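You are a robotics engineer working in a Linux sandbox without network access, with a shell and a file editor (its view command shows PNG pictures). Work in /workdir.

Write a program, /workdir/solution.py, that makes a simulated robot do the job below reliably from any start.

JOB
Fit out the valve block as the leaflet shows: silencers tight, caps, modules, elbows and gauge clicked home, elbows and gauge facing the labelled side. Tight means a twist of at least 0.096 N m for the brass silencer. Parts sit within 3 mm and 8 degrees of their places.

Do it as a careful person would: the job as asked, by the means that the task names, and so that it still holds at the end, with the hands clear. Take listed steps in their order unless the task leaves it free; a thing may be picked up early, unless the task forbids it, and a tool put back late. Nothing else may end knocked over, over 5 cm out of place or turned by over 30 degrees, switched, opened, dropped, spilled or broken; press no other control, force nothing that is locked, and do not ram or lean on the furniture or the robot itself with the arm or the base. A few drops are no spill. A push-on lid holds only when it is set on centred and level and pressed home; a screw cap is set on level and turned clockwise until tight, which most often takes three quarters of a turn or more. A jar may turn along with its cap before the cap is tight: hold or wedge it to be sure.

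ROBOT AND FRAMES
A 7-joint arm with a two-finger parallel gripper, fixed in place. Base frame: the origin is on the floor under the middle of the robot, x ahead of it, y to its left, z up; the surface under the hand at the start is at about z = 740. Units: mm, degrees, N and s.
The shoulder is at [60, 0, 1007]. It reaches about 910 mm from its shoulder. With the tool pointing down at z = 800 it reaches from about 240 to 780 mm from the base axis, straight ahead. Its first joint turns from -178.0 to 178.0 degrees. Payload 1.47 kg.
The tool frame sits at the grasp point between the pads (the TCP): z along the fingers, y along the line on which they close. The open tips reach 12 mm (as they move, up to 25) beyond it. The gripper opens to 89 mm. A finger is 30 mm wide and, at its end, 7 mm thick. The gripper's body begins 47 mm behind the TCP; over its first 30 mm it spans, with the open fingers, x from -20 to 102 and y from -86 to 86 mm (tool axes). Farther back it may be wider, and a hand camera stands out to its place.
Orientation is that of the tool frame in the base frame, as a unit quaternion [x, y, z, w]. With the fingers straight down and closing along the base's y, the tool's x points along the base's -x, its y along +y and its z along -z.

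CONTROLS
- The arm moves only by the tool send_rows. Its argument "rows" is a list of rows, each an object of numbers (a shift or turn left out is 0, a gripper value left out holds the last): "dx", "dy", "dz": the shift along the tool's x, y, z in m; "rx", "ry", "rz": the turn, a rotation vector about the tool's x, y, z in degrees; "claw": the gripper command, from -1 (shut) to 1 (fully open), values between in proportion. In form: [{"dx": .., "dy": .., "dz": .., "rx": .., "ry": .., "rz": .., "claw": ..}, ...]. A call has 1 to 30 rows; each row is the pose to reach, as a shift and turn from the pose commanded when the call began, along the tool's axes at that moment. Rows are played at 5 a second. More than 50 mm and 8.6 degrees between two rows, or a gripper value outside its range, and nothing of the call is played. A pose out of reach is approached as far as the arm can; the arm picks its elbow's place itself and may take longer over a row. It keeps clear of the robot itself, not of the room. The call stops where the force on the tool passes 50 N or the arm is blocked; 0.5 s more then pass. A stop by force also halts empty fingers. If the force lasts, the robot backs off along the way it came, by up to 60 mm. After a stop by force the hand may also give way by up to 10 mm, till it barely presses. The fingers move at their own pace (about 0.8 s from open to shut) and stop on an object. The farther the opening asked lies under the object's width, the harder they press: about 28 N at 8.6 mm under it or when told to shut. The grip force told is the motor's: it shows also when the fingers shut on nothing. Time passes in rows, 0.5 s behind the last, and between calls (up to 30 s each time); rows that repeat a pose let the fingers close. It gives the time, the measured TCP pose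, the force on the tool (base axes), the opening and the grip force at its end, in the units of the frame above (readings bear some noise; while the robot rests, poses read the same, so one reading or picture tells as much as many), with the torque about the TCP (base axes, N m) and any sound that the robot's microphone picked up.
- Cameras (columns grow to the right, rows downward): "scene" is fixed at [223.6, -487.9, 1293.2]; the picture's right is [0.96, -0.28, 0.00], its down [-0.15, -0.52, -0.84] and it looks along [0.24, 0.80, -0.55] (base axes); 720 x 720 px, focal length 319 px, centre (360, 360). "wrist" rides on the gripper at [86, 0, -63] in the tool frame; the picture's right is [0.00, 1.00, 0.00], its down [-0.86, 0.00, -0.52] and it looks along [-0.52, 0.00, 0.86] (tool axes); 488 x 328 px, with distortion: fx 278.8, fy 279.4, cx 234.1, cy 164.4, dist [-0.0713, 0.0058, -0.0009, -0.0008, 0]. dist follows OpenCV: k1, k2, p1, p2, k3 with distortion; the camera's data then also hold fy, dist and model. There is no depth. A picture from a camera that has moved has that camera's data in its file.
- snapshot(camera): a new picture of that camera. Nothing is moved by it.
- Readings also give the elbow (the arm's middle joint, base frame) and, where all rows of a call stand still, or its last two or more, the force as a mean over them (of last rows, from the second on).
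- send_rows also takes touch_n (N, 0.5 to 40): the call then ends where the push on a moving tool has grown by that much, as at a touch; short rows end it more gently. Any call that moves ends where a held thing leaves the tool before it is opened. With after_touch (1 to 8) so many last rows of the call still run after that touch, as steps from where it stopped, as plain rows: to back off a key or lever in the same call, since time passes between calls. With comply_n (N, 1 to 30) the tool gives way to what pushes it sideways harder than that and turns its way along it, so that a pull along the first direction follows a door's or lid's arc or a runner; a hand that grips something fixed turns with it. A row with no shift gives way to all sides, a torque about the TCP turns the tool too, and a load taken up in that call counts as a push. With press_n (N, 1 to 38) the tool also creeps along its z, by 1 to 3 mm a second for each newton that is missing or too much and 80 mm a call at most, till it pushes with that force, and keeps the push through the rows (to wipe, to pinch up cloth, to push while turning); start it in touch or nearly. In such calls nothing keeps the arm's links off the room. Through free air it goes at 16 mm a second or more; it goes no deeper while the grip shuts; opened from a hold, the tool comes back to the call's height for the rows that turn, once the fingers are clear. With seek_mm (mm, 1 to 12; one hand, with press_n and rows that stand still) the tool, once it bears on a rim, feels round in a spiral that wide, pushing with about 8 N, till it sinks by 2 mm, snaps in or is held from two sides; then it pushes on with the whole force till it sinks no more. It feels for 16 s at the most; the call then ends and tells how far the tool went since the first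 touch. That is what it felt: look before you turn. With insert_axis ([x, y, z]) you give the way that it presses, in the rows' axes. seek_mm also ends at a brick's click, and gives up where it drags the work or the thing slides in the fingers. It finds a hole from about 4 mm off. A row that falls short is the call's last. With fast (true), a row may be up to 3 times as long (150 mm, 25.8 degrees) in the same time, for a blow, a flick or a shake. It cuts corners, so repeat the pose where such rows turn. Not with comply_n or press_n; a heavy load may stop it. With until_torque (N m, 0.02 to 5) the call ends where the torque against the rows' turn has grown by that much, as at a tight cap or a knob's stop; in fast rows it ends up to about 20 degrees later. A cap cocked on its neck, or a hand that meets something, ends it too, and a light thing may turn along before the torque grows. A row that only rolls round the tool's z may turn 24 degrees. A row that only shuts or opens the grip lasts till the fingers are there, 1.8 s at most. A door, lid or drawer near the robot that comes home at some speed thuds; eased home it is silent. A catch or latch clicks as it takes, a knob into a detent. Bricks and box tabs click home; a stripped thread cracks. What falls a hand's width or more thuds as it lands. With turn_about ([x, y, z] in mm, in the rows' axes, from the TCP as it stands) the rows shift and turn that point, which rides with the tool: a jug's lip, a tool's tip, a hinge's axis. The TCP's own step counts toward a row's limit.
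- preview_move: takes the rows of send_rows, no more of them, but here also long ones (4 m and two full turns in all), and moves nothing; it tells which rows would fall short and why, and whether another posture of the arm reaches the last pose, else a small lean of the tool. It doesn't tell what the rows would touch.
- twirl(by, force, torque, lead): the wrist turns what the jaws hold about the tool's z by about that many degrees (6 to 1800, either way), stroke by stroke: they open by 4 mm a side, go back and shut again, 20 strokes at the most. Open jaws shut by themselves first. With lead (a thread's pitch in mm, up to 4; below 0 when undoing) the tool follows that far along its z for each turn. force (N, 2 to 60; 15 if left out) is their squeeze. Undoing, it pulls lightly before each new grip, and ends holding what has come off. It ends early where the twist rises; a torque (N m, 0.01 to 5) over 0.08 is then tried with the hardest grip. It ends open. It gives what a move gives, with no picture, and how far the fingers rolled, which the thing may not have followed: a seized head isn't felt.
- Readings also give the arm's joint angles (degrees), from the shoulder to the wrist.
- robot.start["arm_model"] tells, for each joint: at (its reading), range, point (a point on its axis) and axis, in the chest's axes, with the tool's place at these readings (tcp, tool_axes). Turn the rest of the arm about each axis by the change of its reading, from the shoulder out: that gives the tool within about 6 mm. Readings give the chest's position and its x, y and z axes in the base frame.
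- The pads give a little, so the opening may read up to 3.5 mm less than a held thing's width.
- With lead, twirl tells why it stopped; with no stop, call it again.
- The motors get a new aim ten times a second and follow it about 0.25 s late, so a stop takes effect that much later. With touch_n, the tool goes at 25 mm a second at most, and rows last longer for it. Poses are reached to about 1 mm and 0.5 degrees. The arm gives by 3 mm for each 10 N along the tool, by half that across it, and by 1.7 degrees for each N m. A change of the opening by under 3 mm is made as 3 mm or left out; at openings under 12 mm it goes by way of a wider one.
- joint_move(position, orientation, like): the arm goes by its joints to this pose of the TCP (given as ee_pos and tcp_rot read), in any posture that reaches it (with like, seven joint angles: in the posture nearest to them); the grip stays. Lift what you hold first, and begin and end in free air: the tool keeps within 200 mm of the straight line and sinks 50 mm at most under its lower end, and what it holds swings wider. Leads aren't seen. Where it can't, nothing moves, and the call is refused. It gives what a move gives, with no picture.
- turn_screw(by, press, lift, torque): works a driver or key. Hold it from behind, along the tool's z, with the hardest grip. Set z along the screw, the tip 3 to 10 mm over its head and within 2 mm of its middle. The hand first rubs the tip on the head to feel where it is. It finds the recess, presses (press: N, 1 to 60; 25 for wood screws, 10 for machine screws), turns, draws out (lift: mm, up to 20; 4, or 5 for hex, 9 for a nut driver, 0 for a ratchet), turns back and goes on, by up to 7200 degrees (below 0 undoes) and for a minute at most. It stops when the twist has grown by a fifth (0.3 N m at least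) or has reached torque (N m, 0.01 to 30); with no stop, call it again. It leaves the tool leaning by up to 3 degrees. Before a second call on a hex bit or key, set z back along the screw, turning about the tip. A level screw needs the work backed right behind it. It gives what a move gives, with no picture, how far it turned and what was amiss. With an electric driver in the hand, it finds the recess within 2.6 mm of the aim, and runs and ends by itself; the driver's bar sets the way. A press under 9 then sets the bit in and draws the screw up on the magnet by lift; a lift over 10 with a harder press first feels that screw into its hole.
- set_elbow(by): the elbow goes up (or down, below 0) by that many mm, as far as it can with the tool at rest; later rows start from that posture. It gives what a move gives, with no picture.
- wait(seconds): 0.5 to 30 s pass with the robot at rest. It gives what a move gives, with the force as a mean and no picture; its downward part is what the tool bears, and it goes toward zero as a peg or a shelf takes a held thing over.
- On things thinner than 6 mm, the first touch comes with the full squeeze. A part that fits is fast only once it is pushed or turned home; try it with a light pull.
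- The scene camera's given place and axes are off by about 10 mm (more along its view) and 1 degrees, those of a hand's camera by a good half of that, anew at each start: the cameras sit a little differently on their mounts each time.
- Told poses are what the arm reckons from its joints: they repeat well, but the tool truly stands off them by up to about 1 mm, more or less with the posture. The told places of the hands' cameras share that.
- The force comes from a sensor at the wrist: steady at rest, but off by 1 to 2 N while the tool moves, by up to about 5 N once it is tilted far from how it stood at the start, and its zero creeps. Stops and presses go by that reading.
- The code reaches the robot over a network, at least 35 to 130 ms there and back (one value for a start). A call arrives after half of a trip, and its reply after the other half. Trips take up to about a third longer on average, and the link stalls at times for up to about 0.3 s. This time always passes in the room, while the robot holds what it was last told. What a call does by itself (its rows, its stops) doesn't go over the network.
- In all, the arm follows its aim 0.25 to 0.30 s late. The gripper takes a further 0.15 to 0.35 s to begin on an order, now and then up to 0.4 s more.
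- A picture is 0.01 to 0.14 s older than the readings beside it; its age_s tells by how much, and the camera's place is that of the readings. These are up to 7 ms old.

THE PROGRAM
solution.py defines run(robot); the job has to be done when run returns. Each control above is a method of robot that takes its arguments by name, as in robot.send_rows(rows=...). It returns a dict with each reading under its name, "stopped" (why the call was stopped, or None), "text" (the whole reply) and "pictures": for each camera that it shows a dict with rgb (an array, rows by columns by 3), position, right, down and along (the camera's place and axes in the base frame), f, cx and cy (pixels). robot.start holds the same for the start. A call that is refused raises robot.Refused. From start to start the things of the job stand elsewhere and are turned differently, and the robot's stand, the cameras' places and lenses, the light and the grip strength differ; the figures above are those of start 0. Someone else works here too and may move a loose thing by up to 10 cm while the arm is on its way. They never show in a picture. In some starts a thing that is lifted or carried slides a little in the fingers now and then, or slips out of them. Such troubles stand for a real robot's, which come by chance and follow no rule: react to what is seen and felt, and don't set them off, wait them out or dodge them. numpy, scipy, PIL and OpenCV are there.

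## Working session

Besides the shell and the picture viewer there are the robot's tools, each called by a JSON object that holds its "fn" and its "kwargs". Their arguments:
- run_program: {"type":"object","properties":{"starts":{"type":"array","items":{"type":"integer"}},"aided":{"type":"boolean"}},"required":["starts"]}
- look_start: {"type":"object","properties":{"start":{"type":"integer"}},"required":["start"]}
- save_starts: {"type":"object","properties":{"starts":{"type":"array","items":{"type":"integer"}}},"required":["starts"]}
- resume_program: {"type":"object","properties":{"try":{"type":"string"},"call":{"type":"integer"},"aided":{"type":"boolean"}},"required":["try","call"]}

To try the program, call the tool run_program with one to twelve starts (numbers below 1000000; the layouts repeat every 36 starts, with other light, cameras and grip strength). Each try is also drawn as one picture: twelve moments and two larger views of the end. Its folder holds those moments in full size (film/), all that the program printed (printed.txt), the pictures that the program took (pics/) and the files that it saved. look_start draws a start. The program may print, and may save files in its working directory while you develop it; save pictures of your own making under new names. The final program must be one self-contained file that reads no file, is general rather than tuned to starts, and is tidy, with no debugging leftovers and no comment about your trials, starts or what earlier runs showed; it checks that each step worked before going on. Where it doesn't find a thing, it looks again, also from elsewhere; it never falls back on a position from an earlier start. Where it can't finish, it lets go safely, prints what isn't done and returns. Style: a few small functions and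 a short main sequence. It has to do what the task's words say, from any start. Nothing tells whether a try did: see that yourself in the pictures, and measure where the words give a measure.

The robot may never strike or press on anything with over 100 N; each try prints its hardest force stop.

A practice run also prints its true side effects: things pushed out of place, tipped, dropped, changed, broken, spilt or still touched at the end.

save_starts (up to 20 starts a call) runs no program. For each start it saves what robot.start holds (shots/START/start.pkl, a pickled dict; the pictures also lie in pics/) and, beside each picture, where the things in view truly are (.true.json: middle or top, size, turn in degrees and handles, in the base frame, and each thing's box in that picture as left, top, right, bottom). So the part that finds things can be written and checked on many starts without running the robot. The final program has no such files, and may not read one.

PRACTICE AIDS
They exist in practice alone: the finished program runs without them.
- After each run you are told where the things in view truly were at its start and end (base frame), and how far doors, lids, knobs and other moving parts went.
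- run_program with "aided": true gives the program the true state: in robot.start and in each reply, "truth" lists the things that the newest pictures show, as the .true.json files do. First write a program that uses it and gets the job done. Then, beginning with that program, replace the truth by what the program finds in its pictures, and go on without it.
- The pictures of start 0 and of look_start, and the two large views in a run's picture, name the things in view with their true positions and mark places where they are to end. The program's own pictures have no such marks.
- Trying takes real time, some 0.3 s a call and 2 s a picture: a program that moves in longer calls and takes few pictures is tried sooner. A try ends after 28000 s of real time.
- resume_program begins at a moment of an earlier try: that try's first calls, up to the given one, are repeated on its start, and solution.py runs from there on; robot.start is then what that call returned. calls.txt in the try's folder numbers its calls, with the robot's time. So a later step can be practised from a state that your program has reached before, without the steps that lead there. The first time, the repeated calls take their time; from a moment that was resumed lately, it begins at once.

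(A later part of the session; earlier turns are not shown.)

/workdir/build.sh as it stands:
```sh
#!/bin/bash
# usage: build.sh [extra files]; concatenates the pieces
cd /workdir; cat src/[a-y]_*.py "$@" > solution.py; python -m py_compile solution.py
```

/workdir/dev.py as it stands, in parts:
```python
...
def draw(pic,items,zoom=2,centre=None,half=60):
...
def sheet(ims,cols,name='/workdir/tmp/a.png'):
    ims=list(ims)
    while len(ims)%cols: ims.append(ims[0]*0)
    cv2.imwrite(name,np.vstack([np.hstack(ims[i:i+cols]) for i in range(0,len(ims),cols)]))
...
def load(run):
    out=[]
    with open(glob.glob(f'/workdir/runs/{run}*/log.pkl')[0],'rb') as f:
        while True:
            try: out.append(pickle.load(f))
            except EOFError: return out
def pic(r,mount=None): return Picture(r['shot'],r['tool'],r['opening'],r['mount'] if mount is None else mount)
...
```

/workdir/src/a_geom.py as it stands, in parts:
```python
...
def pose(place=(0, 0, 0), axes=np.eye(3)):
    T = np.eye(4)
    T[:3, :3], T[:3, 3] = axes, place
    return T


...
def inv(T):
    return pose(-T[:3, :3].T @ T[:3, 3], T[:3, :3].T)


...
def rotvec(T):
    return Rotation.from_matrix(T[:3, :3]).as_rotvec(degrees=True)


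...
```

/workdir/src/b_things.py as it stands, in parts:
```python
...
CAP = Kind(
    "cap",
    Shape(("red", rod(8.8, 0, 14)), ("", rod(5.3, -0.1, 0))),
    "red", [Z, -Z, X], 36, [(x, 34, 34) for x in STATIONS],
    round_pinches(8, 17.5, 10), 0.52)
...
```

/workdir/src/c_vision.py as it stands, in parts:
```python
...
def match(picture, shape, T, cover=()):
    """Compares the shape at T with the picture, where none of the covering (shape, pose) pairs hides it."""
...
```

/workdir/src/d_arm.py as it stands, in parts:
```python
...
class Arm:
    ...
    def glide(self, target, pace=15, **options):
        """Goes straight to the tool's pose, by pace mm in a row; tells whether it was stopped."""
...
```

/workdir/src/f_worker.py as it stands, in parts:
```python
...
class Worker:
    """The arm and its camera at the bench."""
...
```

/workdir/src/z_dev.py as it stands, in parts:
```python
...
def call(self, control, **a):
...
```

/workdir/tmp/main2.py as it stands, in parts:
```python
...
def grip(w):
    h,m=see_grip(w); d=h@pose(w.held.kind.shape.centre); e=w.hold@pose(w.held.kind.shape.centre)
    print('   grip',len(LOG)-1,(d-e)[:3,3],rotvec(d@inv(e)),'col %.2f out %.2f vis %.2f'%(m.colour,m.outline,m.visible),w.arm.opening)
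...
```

```bash
cd /workdir; cat src/g_plan.py src/h_handle.py src/z_dev.py tmp/main2.py dev.py; cat runs/012_start2/printed.txt | cut -c1-200
```

```text
# ---------------------------------------------------------------- choosing a grasp

STEEPEST = 61                       # the tool's greatest lean
PAD_OFFSETS = np.array(list(itertools.product(np.arange(-21, 21.1, 1.5), [0], np.arange(-12, 26, 1.5))))


@dataclass
class Plan:
    cost: float
    pinch: Pinch
    grasp: np.ndarray               # the tool's pose in the part's frame
    opening: float                  # with which the hand comes down
    goal: np.ndarray                # the part's pose when it is let go


def lean(T):
    """By how many degrees a tool's z is off straight down."""
    return np.degrees(np.arccos(np.clip(-T[2, 2], -1, 1)))


def straddles(part):
    """Pinches that simply close on a resting part from any side."""
    corners, up = part.kind.shape.corners, part.pose[2, :3]
    pinches = []
    for yaw in range(0, 180, 15):
        closing = turn(Z, yaw)[:3, 0] @ part.pose[:3, :3]
        across = corners @ closing
        ends = [corners[across < across.min() + 1.5].mean(0), corners[across > across.max() - 1.5].mean(0)]
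        middle, apart = np.mean(ends, 0), abs((ends[1] - ends[0]) @ np.cross(closing, up))
        if apart < 22:
            pinches.append(Pinch(middle, closing, np.ptp(across), up, 8, apart + 4, sure=False))
    return pinches


class Approach:
    """A pinch with one direction of the tool, and all the ways in which the pads can lie on the part then."""

    def __init__(self, pinch, roll, flip):
        self.pinch, self.axes = pinch, pinch.frame @ turn(Y, roll) @ turn(Z, flip)

    @cached_property
    def origins(self):
        """The TCP in the approach's axes, for each offset of the patch from the pads' tips."""
        return PAD_OFFSETS - tip_reach(self.pinch.width) * Z

    @cached_property
    def costs(self):
        """The less of the patch lies between the pads, and the nearer to their rim, the higher."""
        x, _, z = (apply(inv(self.axes) @ self.pinch.frame, self.pinch.patch) - PAD_OFFSETS[:, None]).T
        inside = ramp(np.minimum(15.5 - abs(x), np.minimum(-z, 40 + z)), 0, 3).mean(0)
        return np.where(inside > 0.2, 40 * (1 - inside), np.inf) + 0.1 * abs(PAD_OFFSETS[:, 0]) + 0.05 * PAD_OFFSETS[:, 2]

    def grasp(self, index):
        return self.axes @ pose(self.origins[index])

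    def room(self, T, relief, opening):
        """For each offset, the clearance of the fingertips with the part at T."""
        tips = np.vstack([finger_tips(round(self.pinch.width)), finger_tips(round(opening))])
        return relief.clearance(apply(T @ self.axes, self.origins[:, None] + tips))


class Planner:
    """Finds the best grasp with which a part can be taken where it is and let go at one of some goals."""

    def __init__(self, worker, part):
        self.arm, self.part, self.chance = worker.arm, part, worker.chance
        self.relief, self.wide = worker.bench.relief(2, part), worker.bench.relief(15)

    def reachable(self, tool):
        """Whether the arm gets to the tool's pose from clear above it."""
        joints = self.arm.posture(tool)
        if joints is None or self.wide.clearance(self.arm.link_points(joints)) < 15:
            return False
        rise = 60 - min(self.wide.clearance(apply(tool, hand_points(50))), 0)
        over = self.arm.posture(pose(rise * Z) @ tool)
        return over is not None and abs(over - joints).max() < 60

    def free(self, tool, width, opening):
        return all(self.relief.clearance(apply(tool, hand_points(round(w)))) > 1 for w in (width, opening))

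    def on_part(self, grasp, width):
        """Whether the hand touches the part anywhere but with its pads."""
        shape, points = self.part.kind.shape, apply(grasp, hand_points(round(width + 2)))
        return (shape.distance(points[np.linalg.norm(points - shape.centre, axis=1) < shape.radius]) < 0).any()

    def complete(self, approach, goal, upright):
        """The best plan with this approach and goal, or None."""
        T, width = self.part.pose, approach.pinch.width
        costs = approach.costs + shortage(approach.room(goal, self.relief, width + 8))
        options = [(costs + shortage(approach.room(T, self.relief, width + 2 * gap)) + extra, width + 2 * gap)
                   for gap, extra in ((7, 0), (4, 3), (2.5, 10))]
        ranked = sorted((costs[i], i, opening) for costs, opening in options for i in np.argsort(costs)[:4])
        for cost, index, opening in ranked:
            grasp = approach.grasp(index)
            if (cost < np.inf and self.free(T @ grasp, width, opening) and self.free(goal @ grasp, width, width + 8)
                    and not self.on_part(grasp, width)):
                return Plan(cost, approach.pinch, grasp, opening, goal) if self.reachable(goal @ grasp) else None
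        return None

    def best(self, goals, pinches, upright=False, whim=0):
        """Goals are pairs of cost and pose; upright asks for a tool that points down at the goal."""
        T, pairs = self.part.pose, []
        for pinch in pinches:
            if abs((T @ pinch.frame)[2, 1]) > 0.4:
                continue
            for approach in (Approach(pinch, roll, flip) for roll in range(0, 360, 5) for flip in (0, 180)):
                first, last = lean(T @ approach.axes), lean(goals[0][1] @ approach.axes)
                if first < STEEPEST and last < (21 if upright else STEEPEST):
                    cost = first / 10 + (2 * last if upright else last / 10) + 15 * (not pinch.sure) + whim * self.chance.random()
                    pairs.append((cost, approach))
        best = None
        for cost, approach in sorted(pairs, key=lambda pair: pair[0]):
            least = cost + (approach.costs + shortage(approach.room(T, self.relief, approach.pinch.width + 5))).min()
            if least >= (best.cost if best else np.inf) or not self.reachable(T @ approach.grasp(approach.costs.argmin())):
                continue
            for extra, goal in goals:
                if best and least + extra >= best.cost:
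                    break
                plan = self.complete(approach, goal, upright) if self.arm.posture(goal @ approach.axes) is not None else None
                if plan and self.reachable(T @ plan.grasp):
                    plan.cost += cost + extra
                    best = plan if best is None or plan.cost < best.cost else best
                    if len(goals) > 30:
                        break
        return best


def shortage(room):
    """The cost of so little room under the fingertips."""
    return np.where(room > 1.3, 2 * np.maximum(3 - room, 0), np.inf)


def free_spots(worker, part, rest):
    """Goals on clear patches of the table in easy reach, for the part in this way of resting."""
    bench = worker.bench
    grid = itertools.product(range(-420, 421, 20), range(-200, 141, 20), [-BLOCK_HEIGHT])
    spots = apply(bench.block, np.array(list(grid), float))
    radius = np.linalg.norm((spots - worker.arm.shoulder)[:, :2], axis=1)
    costs = np.linalg.norm(spots - part.centre, axis=1) / 60 + np.maximum(abs(radius - 460) - 120, 0) / 8
    for margin, price in ((int(part.kind.shape.radius) + 15, np.inf), (55, 4), (75, 2)):
        costs += np.where(bench.relief(margin, part).at(spots) > bench.table + 1, price, 0)
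    chosen = []
    for index in np.argsort(costs):
        if costs[index] < np.inf and len(chosen) < 5 and all(np.linalg.norm(spots[index] - spots[i]) > 70 for i in chosen):
            chosen.append(index)
    goals = [(costs[i], pose(spots[i]) @ turn(Z, yaw) @ rest) for i in chosen for yaw in range(0, 360, 30)]
    return sorted(goals, key=lambda goal: goal[0])


# ---------------------------------------------------------------- taking and putting down

IN_GRIP = np.array([1.5, 0.3, 1.5, 0.3, 3, 0.3])        # how freely a held part moves, in the tool's axes


def levelled(kind, T, ground):
    """The pose, set flat on the ground if it all but rests there."""
    up = T[:3, :3] @ kind.rest_at(T)[1]
    flat = nudged(T @ pose(kind.shape.centre), np.r_[0, 0, 0, np.degrees(np.cross(up, Z))]) @ pose(-kind.shape.centre)
    drop = apply(flat, kind.shape.corners)[:, 2].min() - ground
    return pose(-drop * Z) @ flat if up[2] > np.cos(np.radians(5)) and abs(drop) < 2 else T


def inspect(worker, part):
    """Views the part closely from two sides, and settles how it lies."""
    bench, kind, pictures = worker.bench, part.kind, []
    for swerve in (-45, 45):
        pictures.append(worker.look(part.centre, worker.bearing(part.centre) + swerve, 35, 170))
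        bench.take_in(pictures[-1])
        if part not in bench.parts:
            raise Setback(f"the {kind.name} is not where it was seen")
    clearest = max(pictures, key=lambda picture: bench.compare(picture, part).visible)
    spot = apply(part.pose, kind.mark)
    poses = [part.pose] + guesses(clearest, kind, clearest.project(spot), apply(part.pose, kind.shape.corners)[:, 2].min(), 5)
    rivals = [Part(kind, fitted(pictures, kind.shape, T, FREE, (6, 4, 3, 2, 2))) for T in poses]
    cover = bench.cover(part)
    best = max(rivals, key=lambda rival: sum(match(p, kind.shape, rival.pose, cover).evidence for p in pictures))
    part.pose = levelled(kind, best.pose, bench.table)
    return pictures


def see_grip(worker):
    """The held part's pose in the tool's frame as a new picture shows it, and how well it agrees."""
    picture, shape = worker.photograph(), worker.held.kind.shape
    picture.camera = worker.told_camera @ worker.mount
    hold = fitted([picture], shape, worker.hold, IN_GRIP, (5, 4, 3, 2, 2))
    return hold, match(picture, shape, hold)


def take(worker, part, plan):
    """Takes the part with the planned grasp, after a last look from just above it."""
    arm, bench, shape = worker.arm, worker.bench, part.kind.shape
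    arm.grip(plan.opening)
    worker.travel(part.pose @ plan.grasp)
    arm.settle(pose(30 * Z) @ part.pose @ plan.grasp)
    picture, before = worker.photograph(), part.centre
    part.pose = fitted([picture], shape, part.pose)
    if not part.kind.fits(bench.compare(picture, part)) or np.linalg.norm(part.centre - before) > 3:
        raise Setback(f"the {part.kind.name} has moved")
    arm.settle(pose(30 * Z) @ part.pose @ plan.grasp)
    if arm.glide(part.pose @ plan.grasp, 3, touch_n=7):
        raise Setback("the fingers met something")
    arm.settle(part.pose @ plan.grasp)
    hold = inv(arm.tool) @ part.pose
    arm.grip(0)
    pinch = hold @ plan.pinch.frame
    sense = np.sign(pinch[1, 1])
    squared = nudged(pinch, np.r_[0, -pinch[1, 3], 0, np.degrees(np.cross(pinch[:3, 1], sense * Y))])
    worker.held, worker.hold = part, squared @ inv(plan.pinch.frame)


def let_go(worker, opening):
    worker.held.pose = worker.arm.tool @ worker.hold
    worker.arm.grip(opening)
    worker.held = worker.hold = None
    worker.arm.shift(35 * Z)


# ---- DEV
import pickle, time, traceback
np.set_printoptions(precision=2, suppress=True, linewidth=200)
LOG = []
_photo = Worker.photograph
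def photograph(self):
    shot = self.arm.robot.snapshot(camera="wrist")
    p = Picture(shot["pictures"]["wrist"], self.arm.tool, self.arm.opening, self.mount)
    b = self.bench
    rec = dict(shot=shot["pictures"]["wrist"], tool=self.arm.tool, opening=self.arm.opening, mount=self.mount, block=b.block, leaflet=b.leaflet,
               parts=[(q.kind.name, q.pose, q.seated, q.sharpness) for q in b.parts], hold=self.hold, held=self.held and self.held.kind.name, truth=shot.get('truth'), t=self.arm.reply['t'],
               where=[f.name for f in traceback.extract_stack()[-5:-1]])
    p.number = len(LOG); LOG.append(1)
    with open('log.pkl', 'ab') as f: pickle.dump(rec, f)
    return p
Worker.photograph = photograph
_call = Arm.call
STD = ('t','ee_pos','tcp_rot','force','wrist_torque','grip_width','grip_force','joint angles','elbow','chest position','chest axes','mean force')
def call(self, control, **a):
    try: r = _call(self, control, **a)
    except Setback as e:
        with open('trace.txt', 'a') as f: print('REFUSED', control, e, a, file=f)
        raise
    extra = [l for l in r['text'].split('\n') if l.split(':')[0] not in STD and not l.startswith("joints allow")]
    o = {k: v for k, v in a.items() if k not in ('rows', 'position', 'orientation', 'like')}
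    if 'like' in a: o['dq'] = np.round(np.array(r['joint angles']) - a['like']).astype(int).tolist()
    if 'rows' in a: o['n'] = len(a['rows']); o['last'] = [round(v * (1000 if k[0] == 'd' else 1), 1) for k, v in a['rows'][-1].items()]
    with open('trace.txt', 'a') as f:
        print(r['t'], 'p%d' % len(LOG), traceback.extract_stack()[-3].name, control, o, r['ee_pos'], 'F', r['force'], 'T', r['wrist_torque'], 'w', r['grip_width'], r['grip_force'], r['stopped'] or '', extra or '', file=f)
    return r
Arm.call = call
def rep(w,tag):
    a=w.arm; b=inv(w.bench.block)@a.tool@(w.hold if w.hold is not None else np.eye(4))
    print('  ',tag,'t',a.reply['t'],'p',len(LOG),b[:3,3],rotvec(b).round(1),'F',a.force,'w',a.opening,a.reply['stopped'] or '',[l for l in a.reply['text'].split('\n') if l.split(':')[0] not in STD and not l.startswith('joints allow')])
def grip(w):
    h,m=see_grip(w); d=h@pose(w.held.kind.shape.centre); e=w.hold@pose(w.held.kind.shape.centre)
    print('   grip',len(LOG)-1,(d-e)[:3,3],rotvec(d@inv(e)),'col %.2f out %.2f vis %.2f'%(m.colour,m.outline,m.visible),w.arm.opening)
def nearest(w,k):
    return min((p for p in w.bench.parts if p.kind is k and not p.seated),key=lambda p:abs(np.linalg.norm((p.centre-w.arm.shoulder)[:2])-430))
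def fetch(w,part,goals,upright,look=True):
    if look: inspect(w,part)
    pl=Planner(w,part).best(goals(),part.kind.pinches,upright)
    print(part.kind.name,part.centre,part.pose[2,:3],'lean',lean(part.pose@pl.grasp).round(),lean(pl.goal@pl.grasp).round(),'cost %.1f'%pl.cost,pl.pinch.width)
    take(w,part,pl); rep(w,'taken'); grip(w); w.arm.shift(25*Z); grip(w)
    return pl
def over(w,pl,h):
    T=pose(h*Z)@pl.goal@inv(w.hold); w.travel(T); w.arm.settle(T); grip(w)
def press(w,f,**k):
    w.arm.call('send_rows',rows=[{}]*8,press_n=f,insert_axis=(-w.arm.tool[2,:3]).tolist(),**k); rep(w,'press %d %s'%(f,k))
def show(w,part):
    w.arm.grip(89)
    for s in (-40,40): w.look(part.centre,heading(w.bench.block[:3,1])+s,50,170)
def run(robot):
    w = Worker(robot); B=w.bench; a=w.arm
    calibrate(w, find_block(w)); print('cal', a.reply['t'], B.block[:3,3], heading(B.block[:3,0]), w.mount[:3,3], rotvec(w.mount), len(LOG))
    survey(w); print('survey', a.reply['t'], [sum(p.kind is k for p in B.parts) for k in KINDS])
    def seat(k,i,up=0,step=None): return lambda:[(0,B.block@pose(k.seats[i])@pose(up*Z)@turn(Z,x)) for x in range(0,360,step or max(30,360//k.symmetry))]
    def coil():
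        p=nearest(w,COIL); pl=fetch(w,p,seat(COIL,1),True); over(w,pl,50)
        a.shift(-53*Z,1.5,touch_n=4); rep(w,'down'); press(w,8); let_go(w,36); p.seated=True
    def cap():
        p=nearest(w,CAP); pl=fetch(w,p,seat(CAP,1),True); over(w,pl,15)
        a.shift(-18*Z,1,touch_n=4); rep(w,'down')
        for f in (6,12,18,26): press(w,f)
        let_go(w,26); p.seated=True
    def module():
        p=nearest(w,MODULE); pl=fetch(w,p,lambda:free_spots(w,p,MODULE.rests[1]),False); over(w,pl,6)
        a.shift(-10*Z,1,touch_n=3); rep(w,'down'); let_go(w,30)
        pl=fetch(w,p,seat(MODULE,1),True); over(w,pl,14)
        a.shift(-17*Z,1,touch_n=4); rep(w,'down')
        for f in (6,12,18,26): press(w,f)
        let_go(w,28); p.seated=True; show(w,p)
    def stand(k,i,up):
        p=nearest(w,k); pl=fetch(w,p,seat(k,i,up,15),False); over(w,pl,4-k.seats[i][2]-up)
        a.shift(-(5-k.seats[i][2]-up)*Z,1,touch_n=4); rep(w,'down'); let_go(w,pl.pinch.width+8); show(w,p)
        p.pose=pose((*pl.goal[:2,3],p.pose[2,3]),pl.goal[:3,:3])
        return p
    def regrip(p,i):
        k=p.kind; pl=Planner(w,p).best(seat(k,i,1.5)(),k.pinches,True); print('   regrip',pl.pinch.width,lean(p.pose@pl.grasp))
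        a.grip(pl.opening); T=p.pose@pl.grasp; w.travel(T); a.settle(pose(30*Z)@T); w.photograph(); a.glide(T,3,touch_n=6); rep(w,'at'); a.grip(0)
        w.held,w.hold=p,inv(pl.grasp); rep(w,'shut'); grip(w); return pl
    def pushed(k,i):
        p=stand(k,i,4); pl=regrip(p,i)
        a.glide(pose((*pl.goal[:2,3],p.pose[2,3]),pl.goal[:3,:3])@pl.grasp); rep(w,'turned')
        for f in (6,12,18,26,34): press(w,f)
        a.shift(0.5*Z,0.5); let_go(w,pl.pinch.width+8); p.seated=True; show(w,p)
    def silencer():
        p=stand(SILENCER,1,3); pl=regrip(p,1); press(w,6)
        for n in range(3):
            a.call('twirl',by=720,force=20,torque=0.15,lead=1.0); rep(w,'twirl')
        w.held=w.hold=None; a.shift(40*Z); p.seated=True; show(w,p)
    for step in (silencer,coil,cap,module,lambda:pushed(ELBOW,2),lambda:pushed(GAUGE,0)):
        try: step()
        except Exception as e:
            print('FAILED',traceback.format_exc()[-400:]); a.grip(min(a.opening+10,89)); w.held=w.hold=None; a.shift(40*Z)
        a.grip(89)
import os; os.environ['OMP_NUM_THREADS']=os.environ['OPENBLAS_NUM_THREADS']='1'
import glob,pickle,json,time
for f in sorted(glob.glob('/workdir/src/[a-y]_*.py')): exec(compile(open(f).read(),f,'exec'))
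np.set_printoptions(precision=2,suppress=True,linewidth=180)
def toolof(r): return pose(r['ee_pos'],Rotation.from_quat(r['tcp_rot']).as_matrix())
def draw(pic,items,zoom=2,centre=None,half=60):
    if centre is None: M=np.array([[zoom,0,0],[0,zoom,0]],float); size=(int(CANVAS[0]*zoom),int(CANVAS[1]*zoom))
    else:
        c=pic.project(np.array(centre,float)).round(); M=np.array([[zoom,0,zoom*(half-c[0])],[0,zoom,zoom*(half-c[1])]],float); size=(int(2*half*zoom),)*2
    im=pic.rgb.copy(); im[~pic.valid]=im[~pic.valid]//2+np.array([0,0,40],np.uint8)
    im=cv2.warpAffine(im,M,size,flags=cv2.INTER_CUBIC)[...,::-1]; im=(255*(im/255)**0.7).astype(np.uint8).copy()
    for k,(shape,T,*col) in enumerate(items):
        P,D=shape.seen_edges(apply(inv(T),pic.eye))
        for u in np.clip(pic.project(apply(T,P))@M[:,:2].T+M[:,2],-9999,9999): cv2.circle(im,tuple(map(int,u*8)),6,col[0] if col else (0,255,0),-1,cv2.LINE_AA,3)
    return im[::-1,::-1].copy()
def label(im,t,y=14): cv2.putText(im,str(t),(3,y),0,0.45,(0,255,255),1); return im
def sheet(ims,cols,name='/workdir/tmp/a.png'):
    ims=list(ims)
    while len(ims)%cols: ims.append(ims[0]*0)
    cv2.imwrite(name,np.vstack([np.hstack(ims[i:i+cols]) for i in range(0,len(ims),cols)]))
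def yawof(T): return np.degrees(np.arctan2(T[1,0],T[0,0]))
def startpic(s):
    d=pickle.load(open(f'/workdir/shots/{s}/start.pkl','rb')); return Picture(d['pictures']['wrist'],toolof(d),d['grip_width'],np.eye(4))
def truth(s):
    th={}
    for c in ('scene','wrist'):
        for t in json.load(open(f'/workdir/shots/{s}/pics/000_{c}.true.json'))['things']: th[(t['name'],tuple(t['centre']))]=t
    return list(th.values())
if os.path.exists('/workdir/tmp/a.png'): os.remove('/workdir/tmp/a.png')
KN={k.name:k for k in KINDS}
def load(run):
    out=[]
    with open(glob.glob(f'/workdir/runs/{run}*/log.pkl')[0],'rb') as f:
        while True:
            try: out.append(pickle.load(f))
            except EOFError: return out
def pic(r,mount=None): return Picture(r['shot'],r['tool'],r['opening'],r['mount'] if mount is None else mount)
class FakeRobot:
    def __init__(s,n): s.start=pickle.load(open(f'/workdir/shots/{n}/start.pkl','rb'))
cal 49.7 [ 439.9  -150.21  775.11] -90.0067502327877 [ 1.07 -2.03  3.11] [0.77 0.   0.35] 9
survey 124.1 [2, 4, 4, 4, 4, 1]
silencer [ 291.72 -387.23  749.01] [ 0.    1.   -0.05] lean 33.0 60.0 cost 33.8 16.4
   taken t 161.4 p 24 [ 249.16 -163.25  -25.44] [  35.7 -109.6 -104.2] F [-0.17  0.01  0.2 ] w 16.6  []
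   grip 24 [0.38 0.31 0.35] [-0.03 -0.41  0.07] col 0.89 out 0.50 vis 0.71 16.6
   grip 25 [0.5  0.24 0.12] [-0.07 -0.71  0.12] col 0.88 out 0.57 vis 0.69 16.6
   grip 26 [0.62 0.18 0.14] [-0.03 -0.25  0.08] col 0.84 out 0.46 vis 0.69 16.6
   down t 175.4 p 27 [137.68 -29.82  -2.88] [ -0.3   0.1 119.9] F [0.1 0.2 0.3] w 15.8 stopped in row 11: the force on the tool changed by as much as was asked; the commanded pose now lies on the row'
FAILED CER,1,3); pl=regrip(p,1); press(w,6)
                              ~~~~~~^^^^^
  File "solution.py", line 1284, in regrip
    k=p.kind; pl=Planner(w,p).best(seat(k,i,1.5)(),k.pinches,True); print('   regrip',pl.pinch.width,lean(p.pose@pl.grasp))
                                                                                      ^^^^^^^^
AttributeError: 'NoneType' object has no attribute 'pinch'

coil [462.13  92.12 757.21] [-0. -0.  1.] lean 0.0 0.0 cost 0.5 30
   taken t 243.6 p 32 [-250.66   35.31  -34.51] [-0.3 -0.2 30.5] F [0.17 0.33 1.71] w 29.9  []
   grip 32 [-1.32 -0.15  1.73] [0.22 0.47 0.04] col 0.99 out 0.76 vis 0.76 29.9
   grip 33 [-1.42 -0.13  1.8 ] [0.22 0.72 0.06] col 0.99 out 0.77 vis 0.75 29.9
   grip 34 [-1.27 -0.19  1.72] [ 0.14 -0.24  0.04] col 0.99 out 0.78 vis 0.75 29.9
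   down t 258.6 p 35 [-26.15  33.89   1.4 ] [-0.4 -0.3 -0.1] F [-0.2  0.4  0.9] w 29.9 stopped in row 5: the force on the tool changed by as much as was asked; the commanded pose now lies on the row's
   press 8 {} t 260.7 p 35 [-26.11  34.35   1.4 ] [-0.3 -0.2 -0.2] F [-1.96  1.75  6.8 ] w 29.9  []
cap [454.58 271.89 745.13] [0.   0.03 1.  ] lean 2.0 0.0 cost 15.6 17.5
FAILED 267, in cap
    p=nearest(w,CAP); pl=fetch(w,p,seat(CAP,1),True); over(w,pl,15)
                         ~~~~~^^^^^^^^^^^^^^^^^^^^^^
  File "solution.py", line 1249, in fetch
    take(w,part,pl); rep(w,'taken'); grip(w); w.arm.shift(25*Z); grip(w)
    ~~~~^^^^^^^^^^^
  File "solution.py", line 1186, in take
    raise Setback(f"the {part.kind.name} has moved")
<run_path>.Setback: the cap has moved

module [425.76 163.09 750.11] [-0.  1.  0.] lean 30.0 60.0 cost 35.2 20
   taken t 326.5 p 41 [-303.33  -19.36  -24.87] [ 54.7 -88.4 -88.4] F [-0.08  0.08  0.44] w 20.2  []
   grip 41 [-0.68 -0.12 -0.04] [ 0.03 -4.13 -0.06] col 0.94 out 0.65 vis 0.68 20.2
   grip 42 [-1.61 -0.08  1.92] [ 0.01 -0.36 -0.03] col 0.99 out 0.77 vis 0.68 20.2
   grip 43 [-0.94 -0.04 -0.02] [ 0.03 -5.84 -0.03] col 0.82 out 0.70 vis 0.67 20.2
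   down t 336.6 p 44 [-319.82   19.92  -32.89] [-0.1  0.1 59.8] F [-0.4 -0.2  0.8] w 20.2 stopped in row 7: the force on the tool changed by as much as was asked; the commanded pose now lies on the ro
module [459.31 169.76 753.16] [-0.  0.  1.] lean 0.0 0.0 cost 3.3 20
   taken t 374.5 p 47 [-320.1    19.23  -35.01] [-0.  -0.  59.3] F [-0.1   0.14  0.51] w 20.2  []
   grip 47 [-0.09 -0.01  0.22] [-0.01  3.38  0.01] col 1.00 out 0.61 vis 0.64 20.2
   grip 48 [-0.37 -0.04  0.41] [-0.02  3.2   0.01] col 1.00 out 0.60 vis 0.64 20.2
FAILED  w.arm.settle(T); grip(w)
                                     ~~~~~~~~^^^
  File "solution.py", line 911, in travel
    arm.swing(joints)
    ~~~~~~~~~^^^^^^^^
  File "solution.py", line 653, in swing
    raise Setback(f"the arm was stopped on its way: {reply['stopped']}")
<run_path>.Setback: the arm was stopped on its way: the held thing left the tool; the commanded pose is now the measured one

elbow [ 331.56 -217.36  747.11] [ 1.  0. -0.] lean 35.0 55.0 cost 41.4 27.7
   taken t 411.5 p 52 [  79.57 -122.78  -27.93] [-54.4 -77.5 -53.9] F [-0.31 -0.01  0.39] w 27.7  []
   grip 52 [ 0.56 -0.12  0.85] [ 0.09  2.63 -0.12] col 0.69 out 0.42 vis 0.75 27.7
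   grip 53 [ 0.96 -0.26  0.13] [ 0.09  0.29 -0.11] col 0.75 out 0.61 vis 0.76 27.7
   grip 54 [ 0.66 -0.24  0.49] [ 0.07 -0.5  -0.09] col 0.52 out 0.68 vis 0.76 27.7
   down t 426.8 p 55 [ 25.81 -37.08  -8.8 ] [   0.3   -0.6 -150. ] F [-0.1  0.1  0.1] w 27.7  []
   regrip 27.7 0.0027235456933665443
   at t 451.8 p 58 [ 22.39 -30.79  35.29] [173.8  46.6   0.1] F [ 0.3 -0.1  0.3] w 42.1  []
   shut t 453.1 p 58 [ 25.89 -36.77  -8.46] [   0.1   -0.1 -150. ] F [-0.01 -0.03  0.44] w 27.7  []
   grip 58 [1.09 0.   0.74] [ 0.05 -1.53 -0.03] col 0.23 out 0.62 vis 0.57 27.7
   turned t 458.8 p 59 [ 26.26 -37.06  -8.24] [ 0.2 -0.1  0. ] F [0.1 0.2 0.4] w 27.7  []
   press 6 {} t 461.0 p 59 [ 26.28 -36.26  -8.44] [ 0.2 -0.1 -0.2] F [-1.71  1.48  6.25] w 27.7  []
   press 12 {} t 463.1 p 59 [ 26.29 -36.3   -8.53] [ 0.3 -0.   0. ] F [-3.17  3.42 11.3 ] w 27.7  []
   press 18 {} t 465.3 p 59 [ 26.29 -36.32  -8.55] [ 0.2 -0.   0. ] F [-6.25  4.39 17.84] w 27.7  []
   press 26 {} t 467.5 p 59 [ 26.39 -36.42  -8.95] [ 0.2 -0.   0. ] F [-9.98  5.47 25.44] w 27.7  []
   press 34 {} t 469.6 p 59 [ 27.24 -36.47 -14.21] [ 0.5 -0.2 -0.2] F [-12.57   6.03  30.92] w 27.4  ['heard: snap']
FAILED                       ~~~~~^^^^^^^^^^^^^^^^^^^^^^^^^^^
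  File "solution.py", line 1248, in fetch
    print(part.kind.name,part.centre,part.pose[2,:3],'lean',lean(part.pose@pl.grasp).round(),lean(pl.goal@pl.grasp).round(),'cost %.1f'%pl.cost,pl.pinch.width)
                                                                           ^^^^^^^^
AttributeError: 'NoneType' object has no attribute 'grasp'
```

```bash
cd /workdir; ls runs/012_start2 runs/012_start9; cat runs/012_start9/trace.txt | awk '$1>176 && $1<300' | cut -c1-250 | grep -v "joint_move" | head -60
```

```text
runs/012_start2:
calls.txt
film
film.png
log.pkl
pics
printed.txt
solution.py
trace.txt

runs/012_start9:
calls.txt
film
film.png
log.pkl
pics
printed.txt
solution.py
trace.txt
176.3 p24 settle send_rows {'n': 1, 'last': [-0.3, 0.9, 0.4, 0.4, -0.0, 0.3]} [494.4, 55.1, 797.4] F [-0.1, 0.7, 1.4] T [0.07, 0.07, -0.03] w 30.0 0.1  
177.2 p24 settle send_rows {'n': 1, 'last': [0.5, -0.3, -0.1, -0.0, 0.0, -0.3]} [495.3, 54.9, 798.3] F [0.1, 0.2, 1.3] T [0.1, 0.08, -0.02] w 30.0 0.0  
180.1 p24 take send_rows {'touch_n': 7, 'n': 11, 'last': [-26.1, 0.1, 15.8, 0.4, -0.0, 0.3]} [494.0, 54.9, 768.0] F [0.1, 0.3, 1.4] T [0.1, 0.09, -0.01] w 30.0 0.0  
181.0 p24 settle send_rows {'n': 1, 'last': [0.0, -0.8, 0.3, -0.5, 0.1, -0.0]} [495.1, 54.9, 766.9] F [0.1, 0.2, 1.2] T [0.09, 0.08, -0.02] w 30.0 0.2  
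181.9 p24 settle send_rows {'n': 1, 'last': [0.6, 0.1, -0.8, 0.1, 0.1, -0.3]} [495.0, 55.7, 768.4] F [0.1, 0.3, 1.2] T [0.08, 0.09, -0.02] w 30.0 0.0  
182.8 p24 settle send_rows {'n': 1, 'last': [-0.3, 0.5, 0.6, 0.3, -0.3, -0.0]} [495.0, 54.5, 767.3] F [0.0, 0.0, 1.0] T [0.11, 0.08, 0.0] w 30.0 0.1  
184.3 p24 take send_rows {'n': 1, 'last': [-1.0]} [495.1, 54.5, 767.6] F [0.3, 0.1, 1.2] T [0.11, 0.1, -0.02] w 16.4 27.3  
185.6 p25 shift send_rows {'n': 2, 'last': [21.1, 0.1, -13.4, 0.0, 0.0, 0.0]} [494.0, 54.5, 792.6] F [0.1, 0.2, 0.6] T [0.06, 0.06, -0.02] w 16.4 28.2  
192.0 p26 settle send_rows {'n': 2, 'last': [11.9, 0.1, 17.5, 0.2, 0.0, 0.0]} [576.7, 171.5, 818.7] F [0.7, 0.2, -0.1] T [-0.02, 0.05, -0.01] w 16.4 27.8  
192.9 p26 settle send_rows {'n': 1, 'last': [-0.2, 0.8, -0.8, -0.2, -0.0, 0.2]} [578.0, 170.5, 820.3] F [0.7, 0.1, 0.1] T [0.0, 0.04, -0.04] w 16.4 28.0  
193.8 p26 settle send_rows {'n': 1, 'last': [0.6, -0.8, 0.6, -0.2, 0.2, -0.3]} [577.7, 171.1, 819.4] F [0.1, 0.1, -0.1] T [-0.01, -0.02, 0.0] w 16.4 28.3  
196.6 p27 shift send_rows {'touch_n': 4, 'n': 10, 'last': [5.7, -0.0, 8.2, 0.0, 0.0, 0.0]} [578.1, 171.1, 812.9] F [1.0, 0.2, 0.7] T [-0.06, 0.02, 0.0] w 16.4 28.3 stopped in row 10: the force on the tool changed by as much as was asked; the commande
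197.9 p27 let_go send_rows {'n': 1, 'last': [-0.5]} [577.3, 171.0, 813.0] F [0.8, -0.2, 0.3] T [0.01, 0.06, -0.04] w 23.9 0.1  
199.2 p27 shift send_rows {'n': 3, 'last': [-20.0, 0.1, -28.7, 0.0, 0.0, 0.0]} [577.0, 171.1, 848.2] F [0.5, 0.0, 0.2] T [-0.01, 0.05, -0.03] w 23.9 0.1  
201.1 p27 show send_rows {'n': 1, 'last': [1.0]} [577.0, 171.0, 848.0] F [0.6, 0.0, 0.1] T [-0.01, 0.06, -0.04] w 88.3 0.1  
206.8 p27 show wait {'seconds': 0.5} [549.7, 156.4, 864.0] F [0.1, 0.3, -0.1] T [-0.06, 0.01, 0.01] w 88.3 0.0  
215.6 p28 show wait {'seconds': 0.5} [563.1, 142.5, 863.7] F [-0.3, 0.6, -0.5] T [-0.08, -0.06, -0.01] w 88.3 0.0  
231.3 p29 run send_rows {'n': 1, 'last': [1.0]} [563.1, 142.5, 863.7] F [0.1, 0.4, -0.4] T [-0.04, 0.01, 0.01] w 88.3 0.0  
232.6 p29 shift send_rows {'n': 3, 'last': [-12.9, -0.1, -37.9, 0.0, 0.0, 0.0]} [562.9, 143.0, 904.0] F [-0.2, 0.3, -0.4] T [-0.03, -0.04, -0.01] w 88.3 0.1  
233.5 p29 run send_rows {'n': 1, 'last': [1.0]} [563.0, 143.0, 903.8] F [-0.5, 0.3, -0.3] T [-0.04, -0.07, -0.02] w 88.3 0.0  
241.8 p29 inspect wait {'seconds': 0.5} [35.8, 467.3, 831.0] F [-0.1, -0.2, 0.0] T [0.01, -0.03, 0.02] w 88.3 0.0  
253.1 p30 inspect wait {'seconds': 0.5} [29.6, 467.0, 830.7] F [0.2, 0.1, -0.1] T [-0.04, 0.01, 0.01] w 88.3 0.1  
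257.4 p31 take send_rows {'n': 1, 'last': [-0.0]} [29.6, 466.9, 830.7] F [0.0, 0.3, -0.2] T [-0.06, -0.01, 0.01] w 43.5 0.1  
266.6 p31 settle send_rows {'n': 1, 'last': [0.3, -0.4, 10.2, 0.2, -0.0, -0.1]} [19.2, 468.8, 812.6] F [0.1, -0.1, -0.1] T [-0.01, 0.0, 0.02] w 43.5 0.2  
267.4 p31 settle send_rows {'n': 1, 'last': [-0.4, 0.1, -0.6, -0.3, 0.2, 0.3]} [19.6, 469.6, 813.6] F [0.0, 0.1, -0.3] T [-0.04, -0.01, 0.01] w 43.5 0.0  
268.3 p31 settle send_rows {'n': 1, 'last': [0.5, 0.2, 0.4, 0.3, 0.0, -0.3]} [19.6, 469.1, 813.7] F [0.0, -0.4, 0.1] T [0.03, -0.02, 0.01] w 43.5 0.1  
269.4 p32 settle send_rows {'n': 1, 'last': [0.5, 0.3, 0.5, 0.1, -0.3, -0.3]} [18.3, 468.4, 812.5] F [0.4, 0.1, -0.2] T [-0.03, 0.05, 0.01] w 43.5 0.0  
270.3 p32 settle send_rows {'n': 1, 'last': [-0.6, -0.6, -0.7, -0.3, 0.2, -0.3]} [19.5, 468.7, 813.3] F [0.4, 0.1, -0.3] T [-0.04, 0.03, 0.01] w 43.5 0.1  
271.2 p32 settle send_rows {'n': 1, 'last': [0.1, 0.4, 0.1, 0.2, 0.1, 0.1]} [19.6, 468.7, 813.0] F [0.4, 0.0, -0.3] T [-0.02, 0.03, 0.01] w 43.5 0.1  
273.9 p32 take send_rows {'touch_n': 7, 'n': 10, 'last': [-0.1, 0.5, 29.8, 0.0, -0.4, 0.1]} [18.6, 469.0, 783.1] F [0.2, 0.1, -0.2] T [-0.02, 0.01, 0.01] w 43.5 0.1  
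274.7 p32 settle send_rows {'n': 1, 'last': [0.1, -0.6, -0.1, -0.3, 0.2, 0.1]} [19.1, 469.0, 783.1] F [0.2, 0.0, 0.0] T [-0.01, 0.02, 0.01] w 43.5 0.1  
275.6 p32 settle send_rows {'n': 1, 'last': [0.2, -0.1, -0.1, 0.2, -0.0, -0.3]} [19.2, 469.1, 783.1] F [0.1, -0.1, -0.4] T [0.01, 0.0, 0.0] w 43.5 0.1  
276.5 p32 settle send_rows {'n': 1, 'last': [0.3, -0.0, -0.1, 0.2, -0.0, 0.1]} [19.3, 467.7, 783.2] F [0.3, 0.2, -0.2] T [-0.04, 0.02, 0.01] w 43.5 0.0  
278.0 p32 take send_rows {'n': 1, 'last': [-1.0]} [19.4, 467.9, 783.3] F [-0.1, 0.0, -0.2] T [-0.03, 0.0, 0.01] w 30.0 27.4  
279.3 p33 shift send_rows {'n': 2, 'last': [-0.1, -0.1, -25.0, 0.0, 0.0, 0.0]} [19.0, 468.3, 808.5] F [0.0, -0.2, -0.9] T [0.01, 0.0, 0.01] w 30.0 28.2  
287.1 p34 settle send_rows {'n': 2, 'last': [-0.5, -0.5, 20.2, 0.2, -0.0, -0.2]} [492.2, 318.3, 867.3] F [0.2, 0.0, -0.8] T [-0.02, 0.01, 0.01] w 30.0 28.4  
288.0 p34 settle send_rows {'n': 1, 'last': [0.6, 0.4, -0.8, -0.3, 0.3, 0.4]} [492.2, 319.3, 868.0] F [0.4, -0.4, -0.6] T [0.04, 0.04, 0.01] w 30.0 27.7  
290.3 p35 shift send_rows {'touch_n': 4, 'n': 30, 'last': [0.1, -0.0, 44.2, 0.0, 0.0, 0.0]} [492.6, 319.1, 861.0] F [0.1, -0.4, -0.9] T [-0.02, -0.03, 0.01] w 30.0 28.1 stopped in row 7: the force on the tool changed by as much as was asked; the comm
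292.6 p35 coil send_rows {'press_n': 8, 'insert_axis': [0.001845724222034232, -0.0007670542221440965, 0.9999980024629633], 'n': 8, 'last': []} [492.2, 318.7, 835.2] F [0.8, -0.3, -0.7] T [0.02, 0.0, 0.01] w 30.0 28.3  
293.9 p35 let_go send_rows {'n': 1, 'last': [-0.2]} [492.2, 318.7, 835.2] F [0.2, -0.3, 0.1] T [0.03, 0.03, 0.01] w 35.6 0.1  
295.2 p35 shift send_rows {'n': 3, 'last': [-0.1, 0.0, -35.0, 0.0, 0.0, 0.0]} [491.4, 319.2, 870.0] F [0.3, -0.2, -0.3] T [0.0, 0.04, 0.01] w 35.6 0.1  
297.5 p35 run send_rows {'n': 1, 'last': [1.0]} [491.5, 319.3, 870.0] F [0.5, -0.3, -0.5] T [0.01, 0.07, 0.02] w 88.8 0.1  
```

View /workdir/runs/012_start9/film.png

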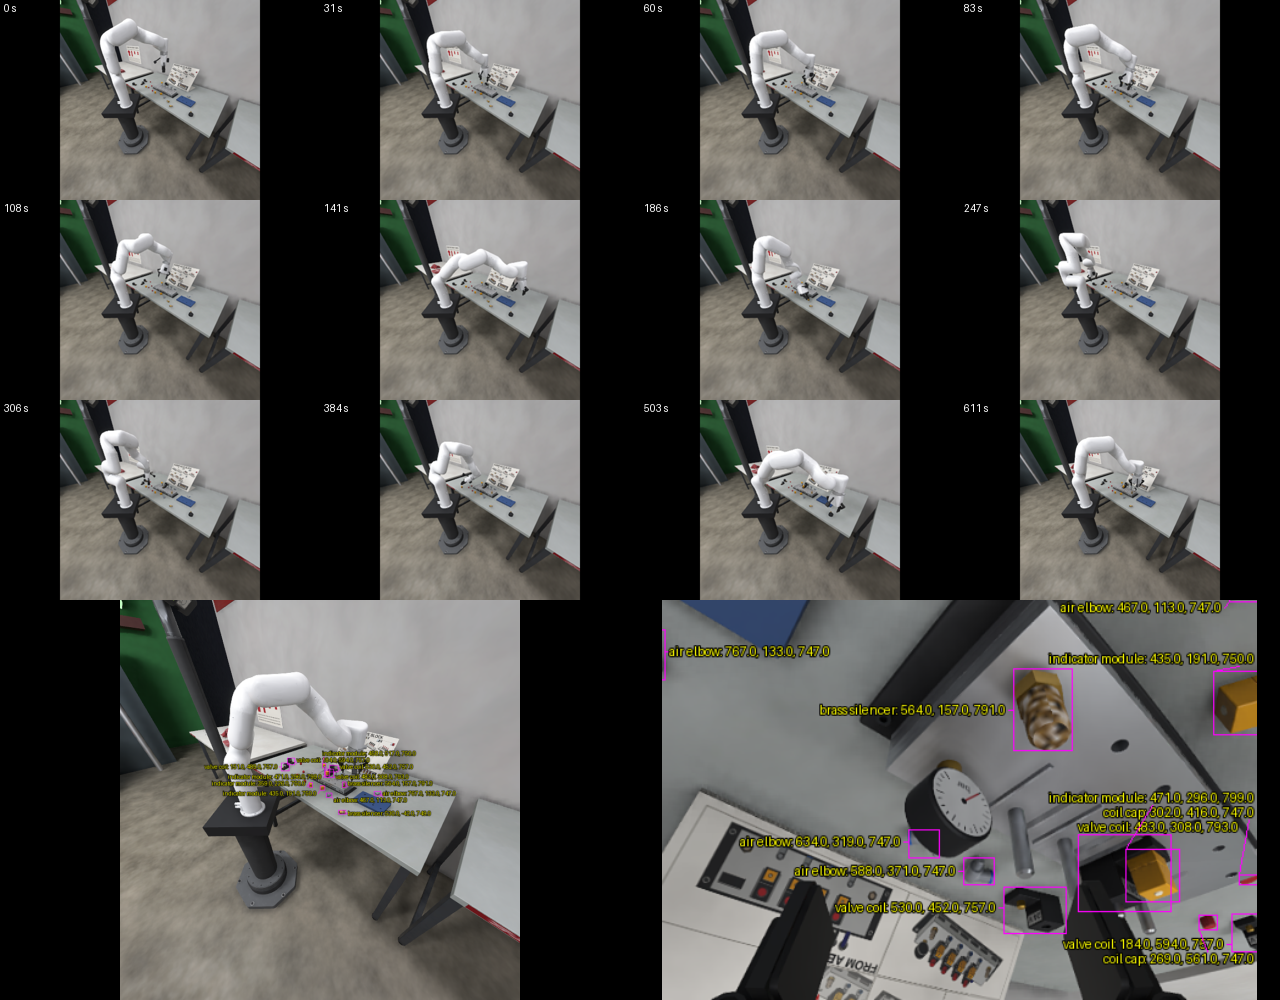

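```bash
cd /workdir; cat > tmp/c1.py <<'E'
exec(open('/workdir/dev.py').read())
L=load('012_start2')
ims=[]
for n in (35,36,37):
    r=L[n]; p=pic(r)
    caps=[q for q in L[min(n+1,37)]['parts'] if q[0]=='cap']
    T=min(caps,key=lambda q:np.linalg.norm(q[1][:2,3]-(454,272)))[1]
    print(n,r['where'],T[:3,3],T[2,:3],match(p,CAP.shape,T))
    ims.append(draw(p,[(CAP.shape,T)],5,T[:3,3],40)); ims.append(draw(p,[],5,T[:3,3],40))
sheet([ims[i] for i in (0,2,4,1,3,5)],3)
E
python3 tmp/c1.py; head -c 1500 runs/012_start2/calls.txt | tail -c 900; grep -n "heard" runs/012_start*/trace.txt | cut -c1-300
```

```text
35 ['cap', 'fetch', 'inspect', 'look'] [453.02 272.13 740.21] [0. 0. 1.] Match(evidence=np.float64(398.9195228629412), colour=np.float64(0.9820676367762443), outline=np.float64(0.7741718965522717), visible=np.float64(0.9999999990310795))
36 ['cap', 'fetch', 'inspect', 'look'] [454.8  271.91 738.18] [0.   0.03 1.  ] Match(evidence=np.float64(401.07661383402944), colour=np.float64(0.9647906740800608), outline=np.float64(0.7836549551269378), visible=np.float64(0.9999999990322019))
37 ['run', 'cap', 'fetch', 'take'] [454.8  271.91 738.18] [0.   0.03 1.  ] Match(evidence=np.float64(-430.4083930051677), colour=np.float64(0.0), outline=np.float64(0.06347173067342791), visible=np.float64(0.999999999058053))
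int_move
34 54.0 s joint_move
35 55.0 s wait
36 55.1 s snapshot
37 59.0 s joint_move
38 60.3 s joint_move
39 61.4 s wait
40 61.4 s snapshot
41 65.8 s joint_move
42 68.5 s joint_move
43 71.2 s joint_move
44 72.2 s wait
45 72.3 s snapshot
46 74.3 s joint_move
47 75.8 s joint_move
48 76.8 s wait
49 76.9 s snapshot
50 78.1 s joint_move
51 79.2 s wait
52 79.2 s snapshot
53 81.6 s joint_move
54 82.8 s joint_move
55 83.8 s wait
56 83.9 s snapshot
57 87.5 s joint_move
58 90.3 s joint_move
59 93.1 s joint_move
60 94.2 s wait
61 94.2 s snapshot
62 96.6 s joint_move
63 97.6 s wait
64 97.7 s snapshot
65 100.7 s joint_move
66 102.0 s joint_move
67 103.1 s wait
68 103.1 s snapshot
69 106.9 s joint_move
70 108.0 s wait
71 108.0 s snapshot
72 109.7 s joint_move
73 113.3 s joint_move
74 116.2 s joint_move
75 119.0 s joint_move
76 119.8 s joint_move
77 120.9 s wait
78 120.9 s snapshot
79 123.0 s joint_movruns/012_start2/trace.txt:257:469.6 p59 pushed send_rows {'press_n': 34, 'insert_axis': [-0.0, -0.0028288486545963794, 0.9999959987996401], 'n': 8, 'last': []} [396.2, -177.3, 804.7] F [-12.8, 5.4, 32.0] T [0.1, 0.18, 0.0] w 27.4 27.9  ['heard: snap']
runs/012_start9/trace.txt:213:440.2 p49 module send_rows {'press_n': 18, 'insert_axis': [-0.10052576488082729, -0.0028119514943370713, 0.9949304817543375], 'n': 8, 'last': []} [467.2, 291.9, 829.4] F [-4.6, -2.9, 17.6] T [-0.06, 0.18, 0.01] w 20.0 28.2  ['heard: snap']
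runs/012_start9/trace.txt:290:583.8 p63 pushed send_rows {'press_n': 18, 'insert_axis': [-0.0, -0.0, 1.0], 'n': 8, 'last': []} [605.8, 204.1, 828.1] F [-4.7, -2.8, 18.5] T [-0.05, 0.31, 0.03] w 39.2 28.1  ['heard: snap']
```

View /workdir/tmp/a.png

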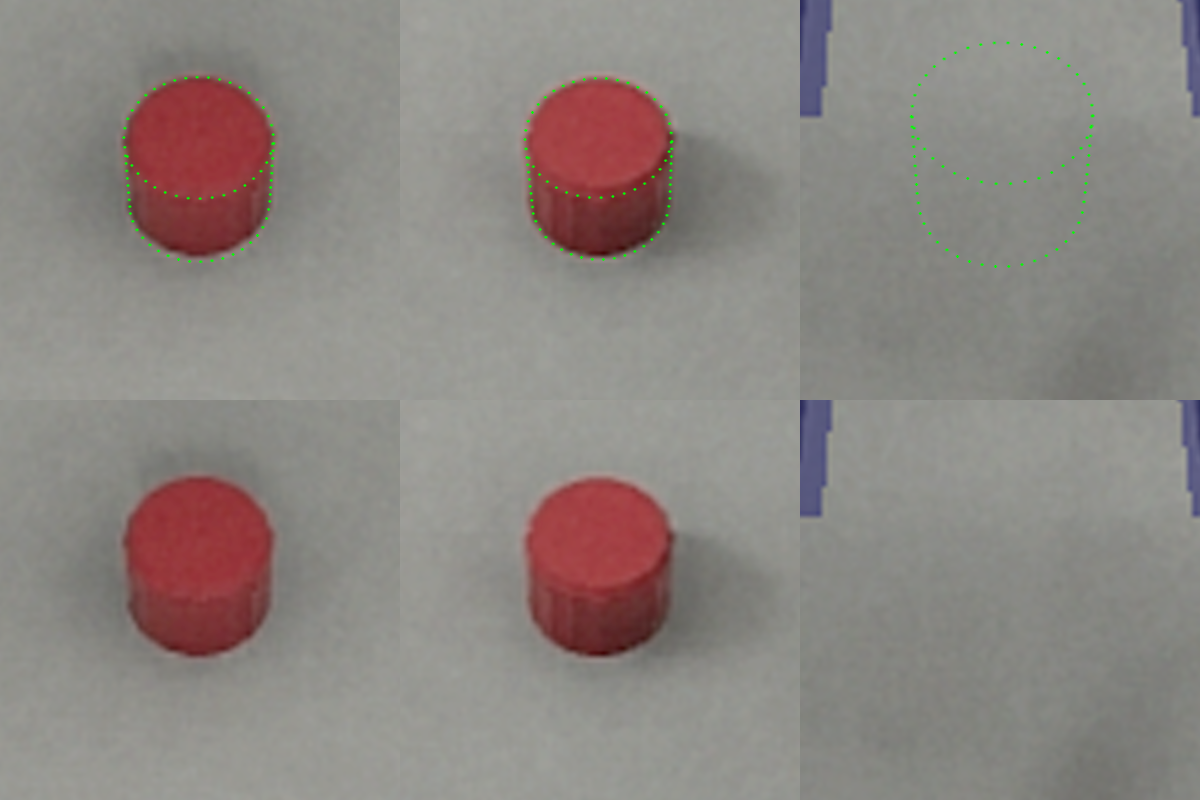

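```bash
cd /workdir; cat > tmp/main3.py <<'E'
def run(robot):
    w=Worker(robot); a=w.arm
    a.glide(pose(-60*Z)@a.tool)
    tool=a.tool.copy()
    a.call('joint_move',position=tool[:3,3].tolist(),orientation=Rotation.from_matrix(tool[:3,:3]).as_quat().tolist())
    cmd=tool
    def show(t):
        e=inv(cmd)@a.tool; print(t,a.reply['t'],e[:3,3],rotvec(e))
    show('jm')
    def go(d,n=1,hold=0,**k):
        nonlocal cmd
        d=np.array(d,float)
        rows=[dict(zip(('dx','dy','dz'),(d*min(i,n)/n/1000).tolist())) for i in range(1,n+1+hold)]
        a.call('send_rows',rows=rows,**k); cmd=cmd@pose(d); show('%s n%d h%d %s'%(d,n,hold,k))
    for i in range(4): go((0,0,0))
    for i in range(2): a.call('wait',seconds=0.5); show('wait')
    for i in range(5): go((0.2,0,0))
    for i in range(4): go((0,0,0.01))
    for i in range(4): go((0,0,5),2,3)
    for i in range(4): go((0,0,-5),5)
    for i in range(4): go((0,0,5),5,touch_n=5)
    for i in range(3): a.grip(30+10*i); show('grip')
    for i in range(3): go((0,0,-1),1,6)
E
./build.sh src/z_dev.py tmp/main3.py
```

```text
(no output)
```

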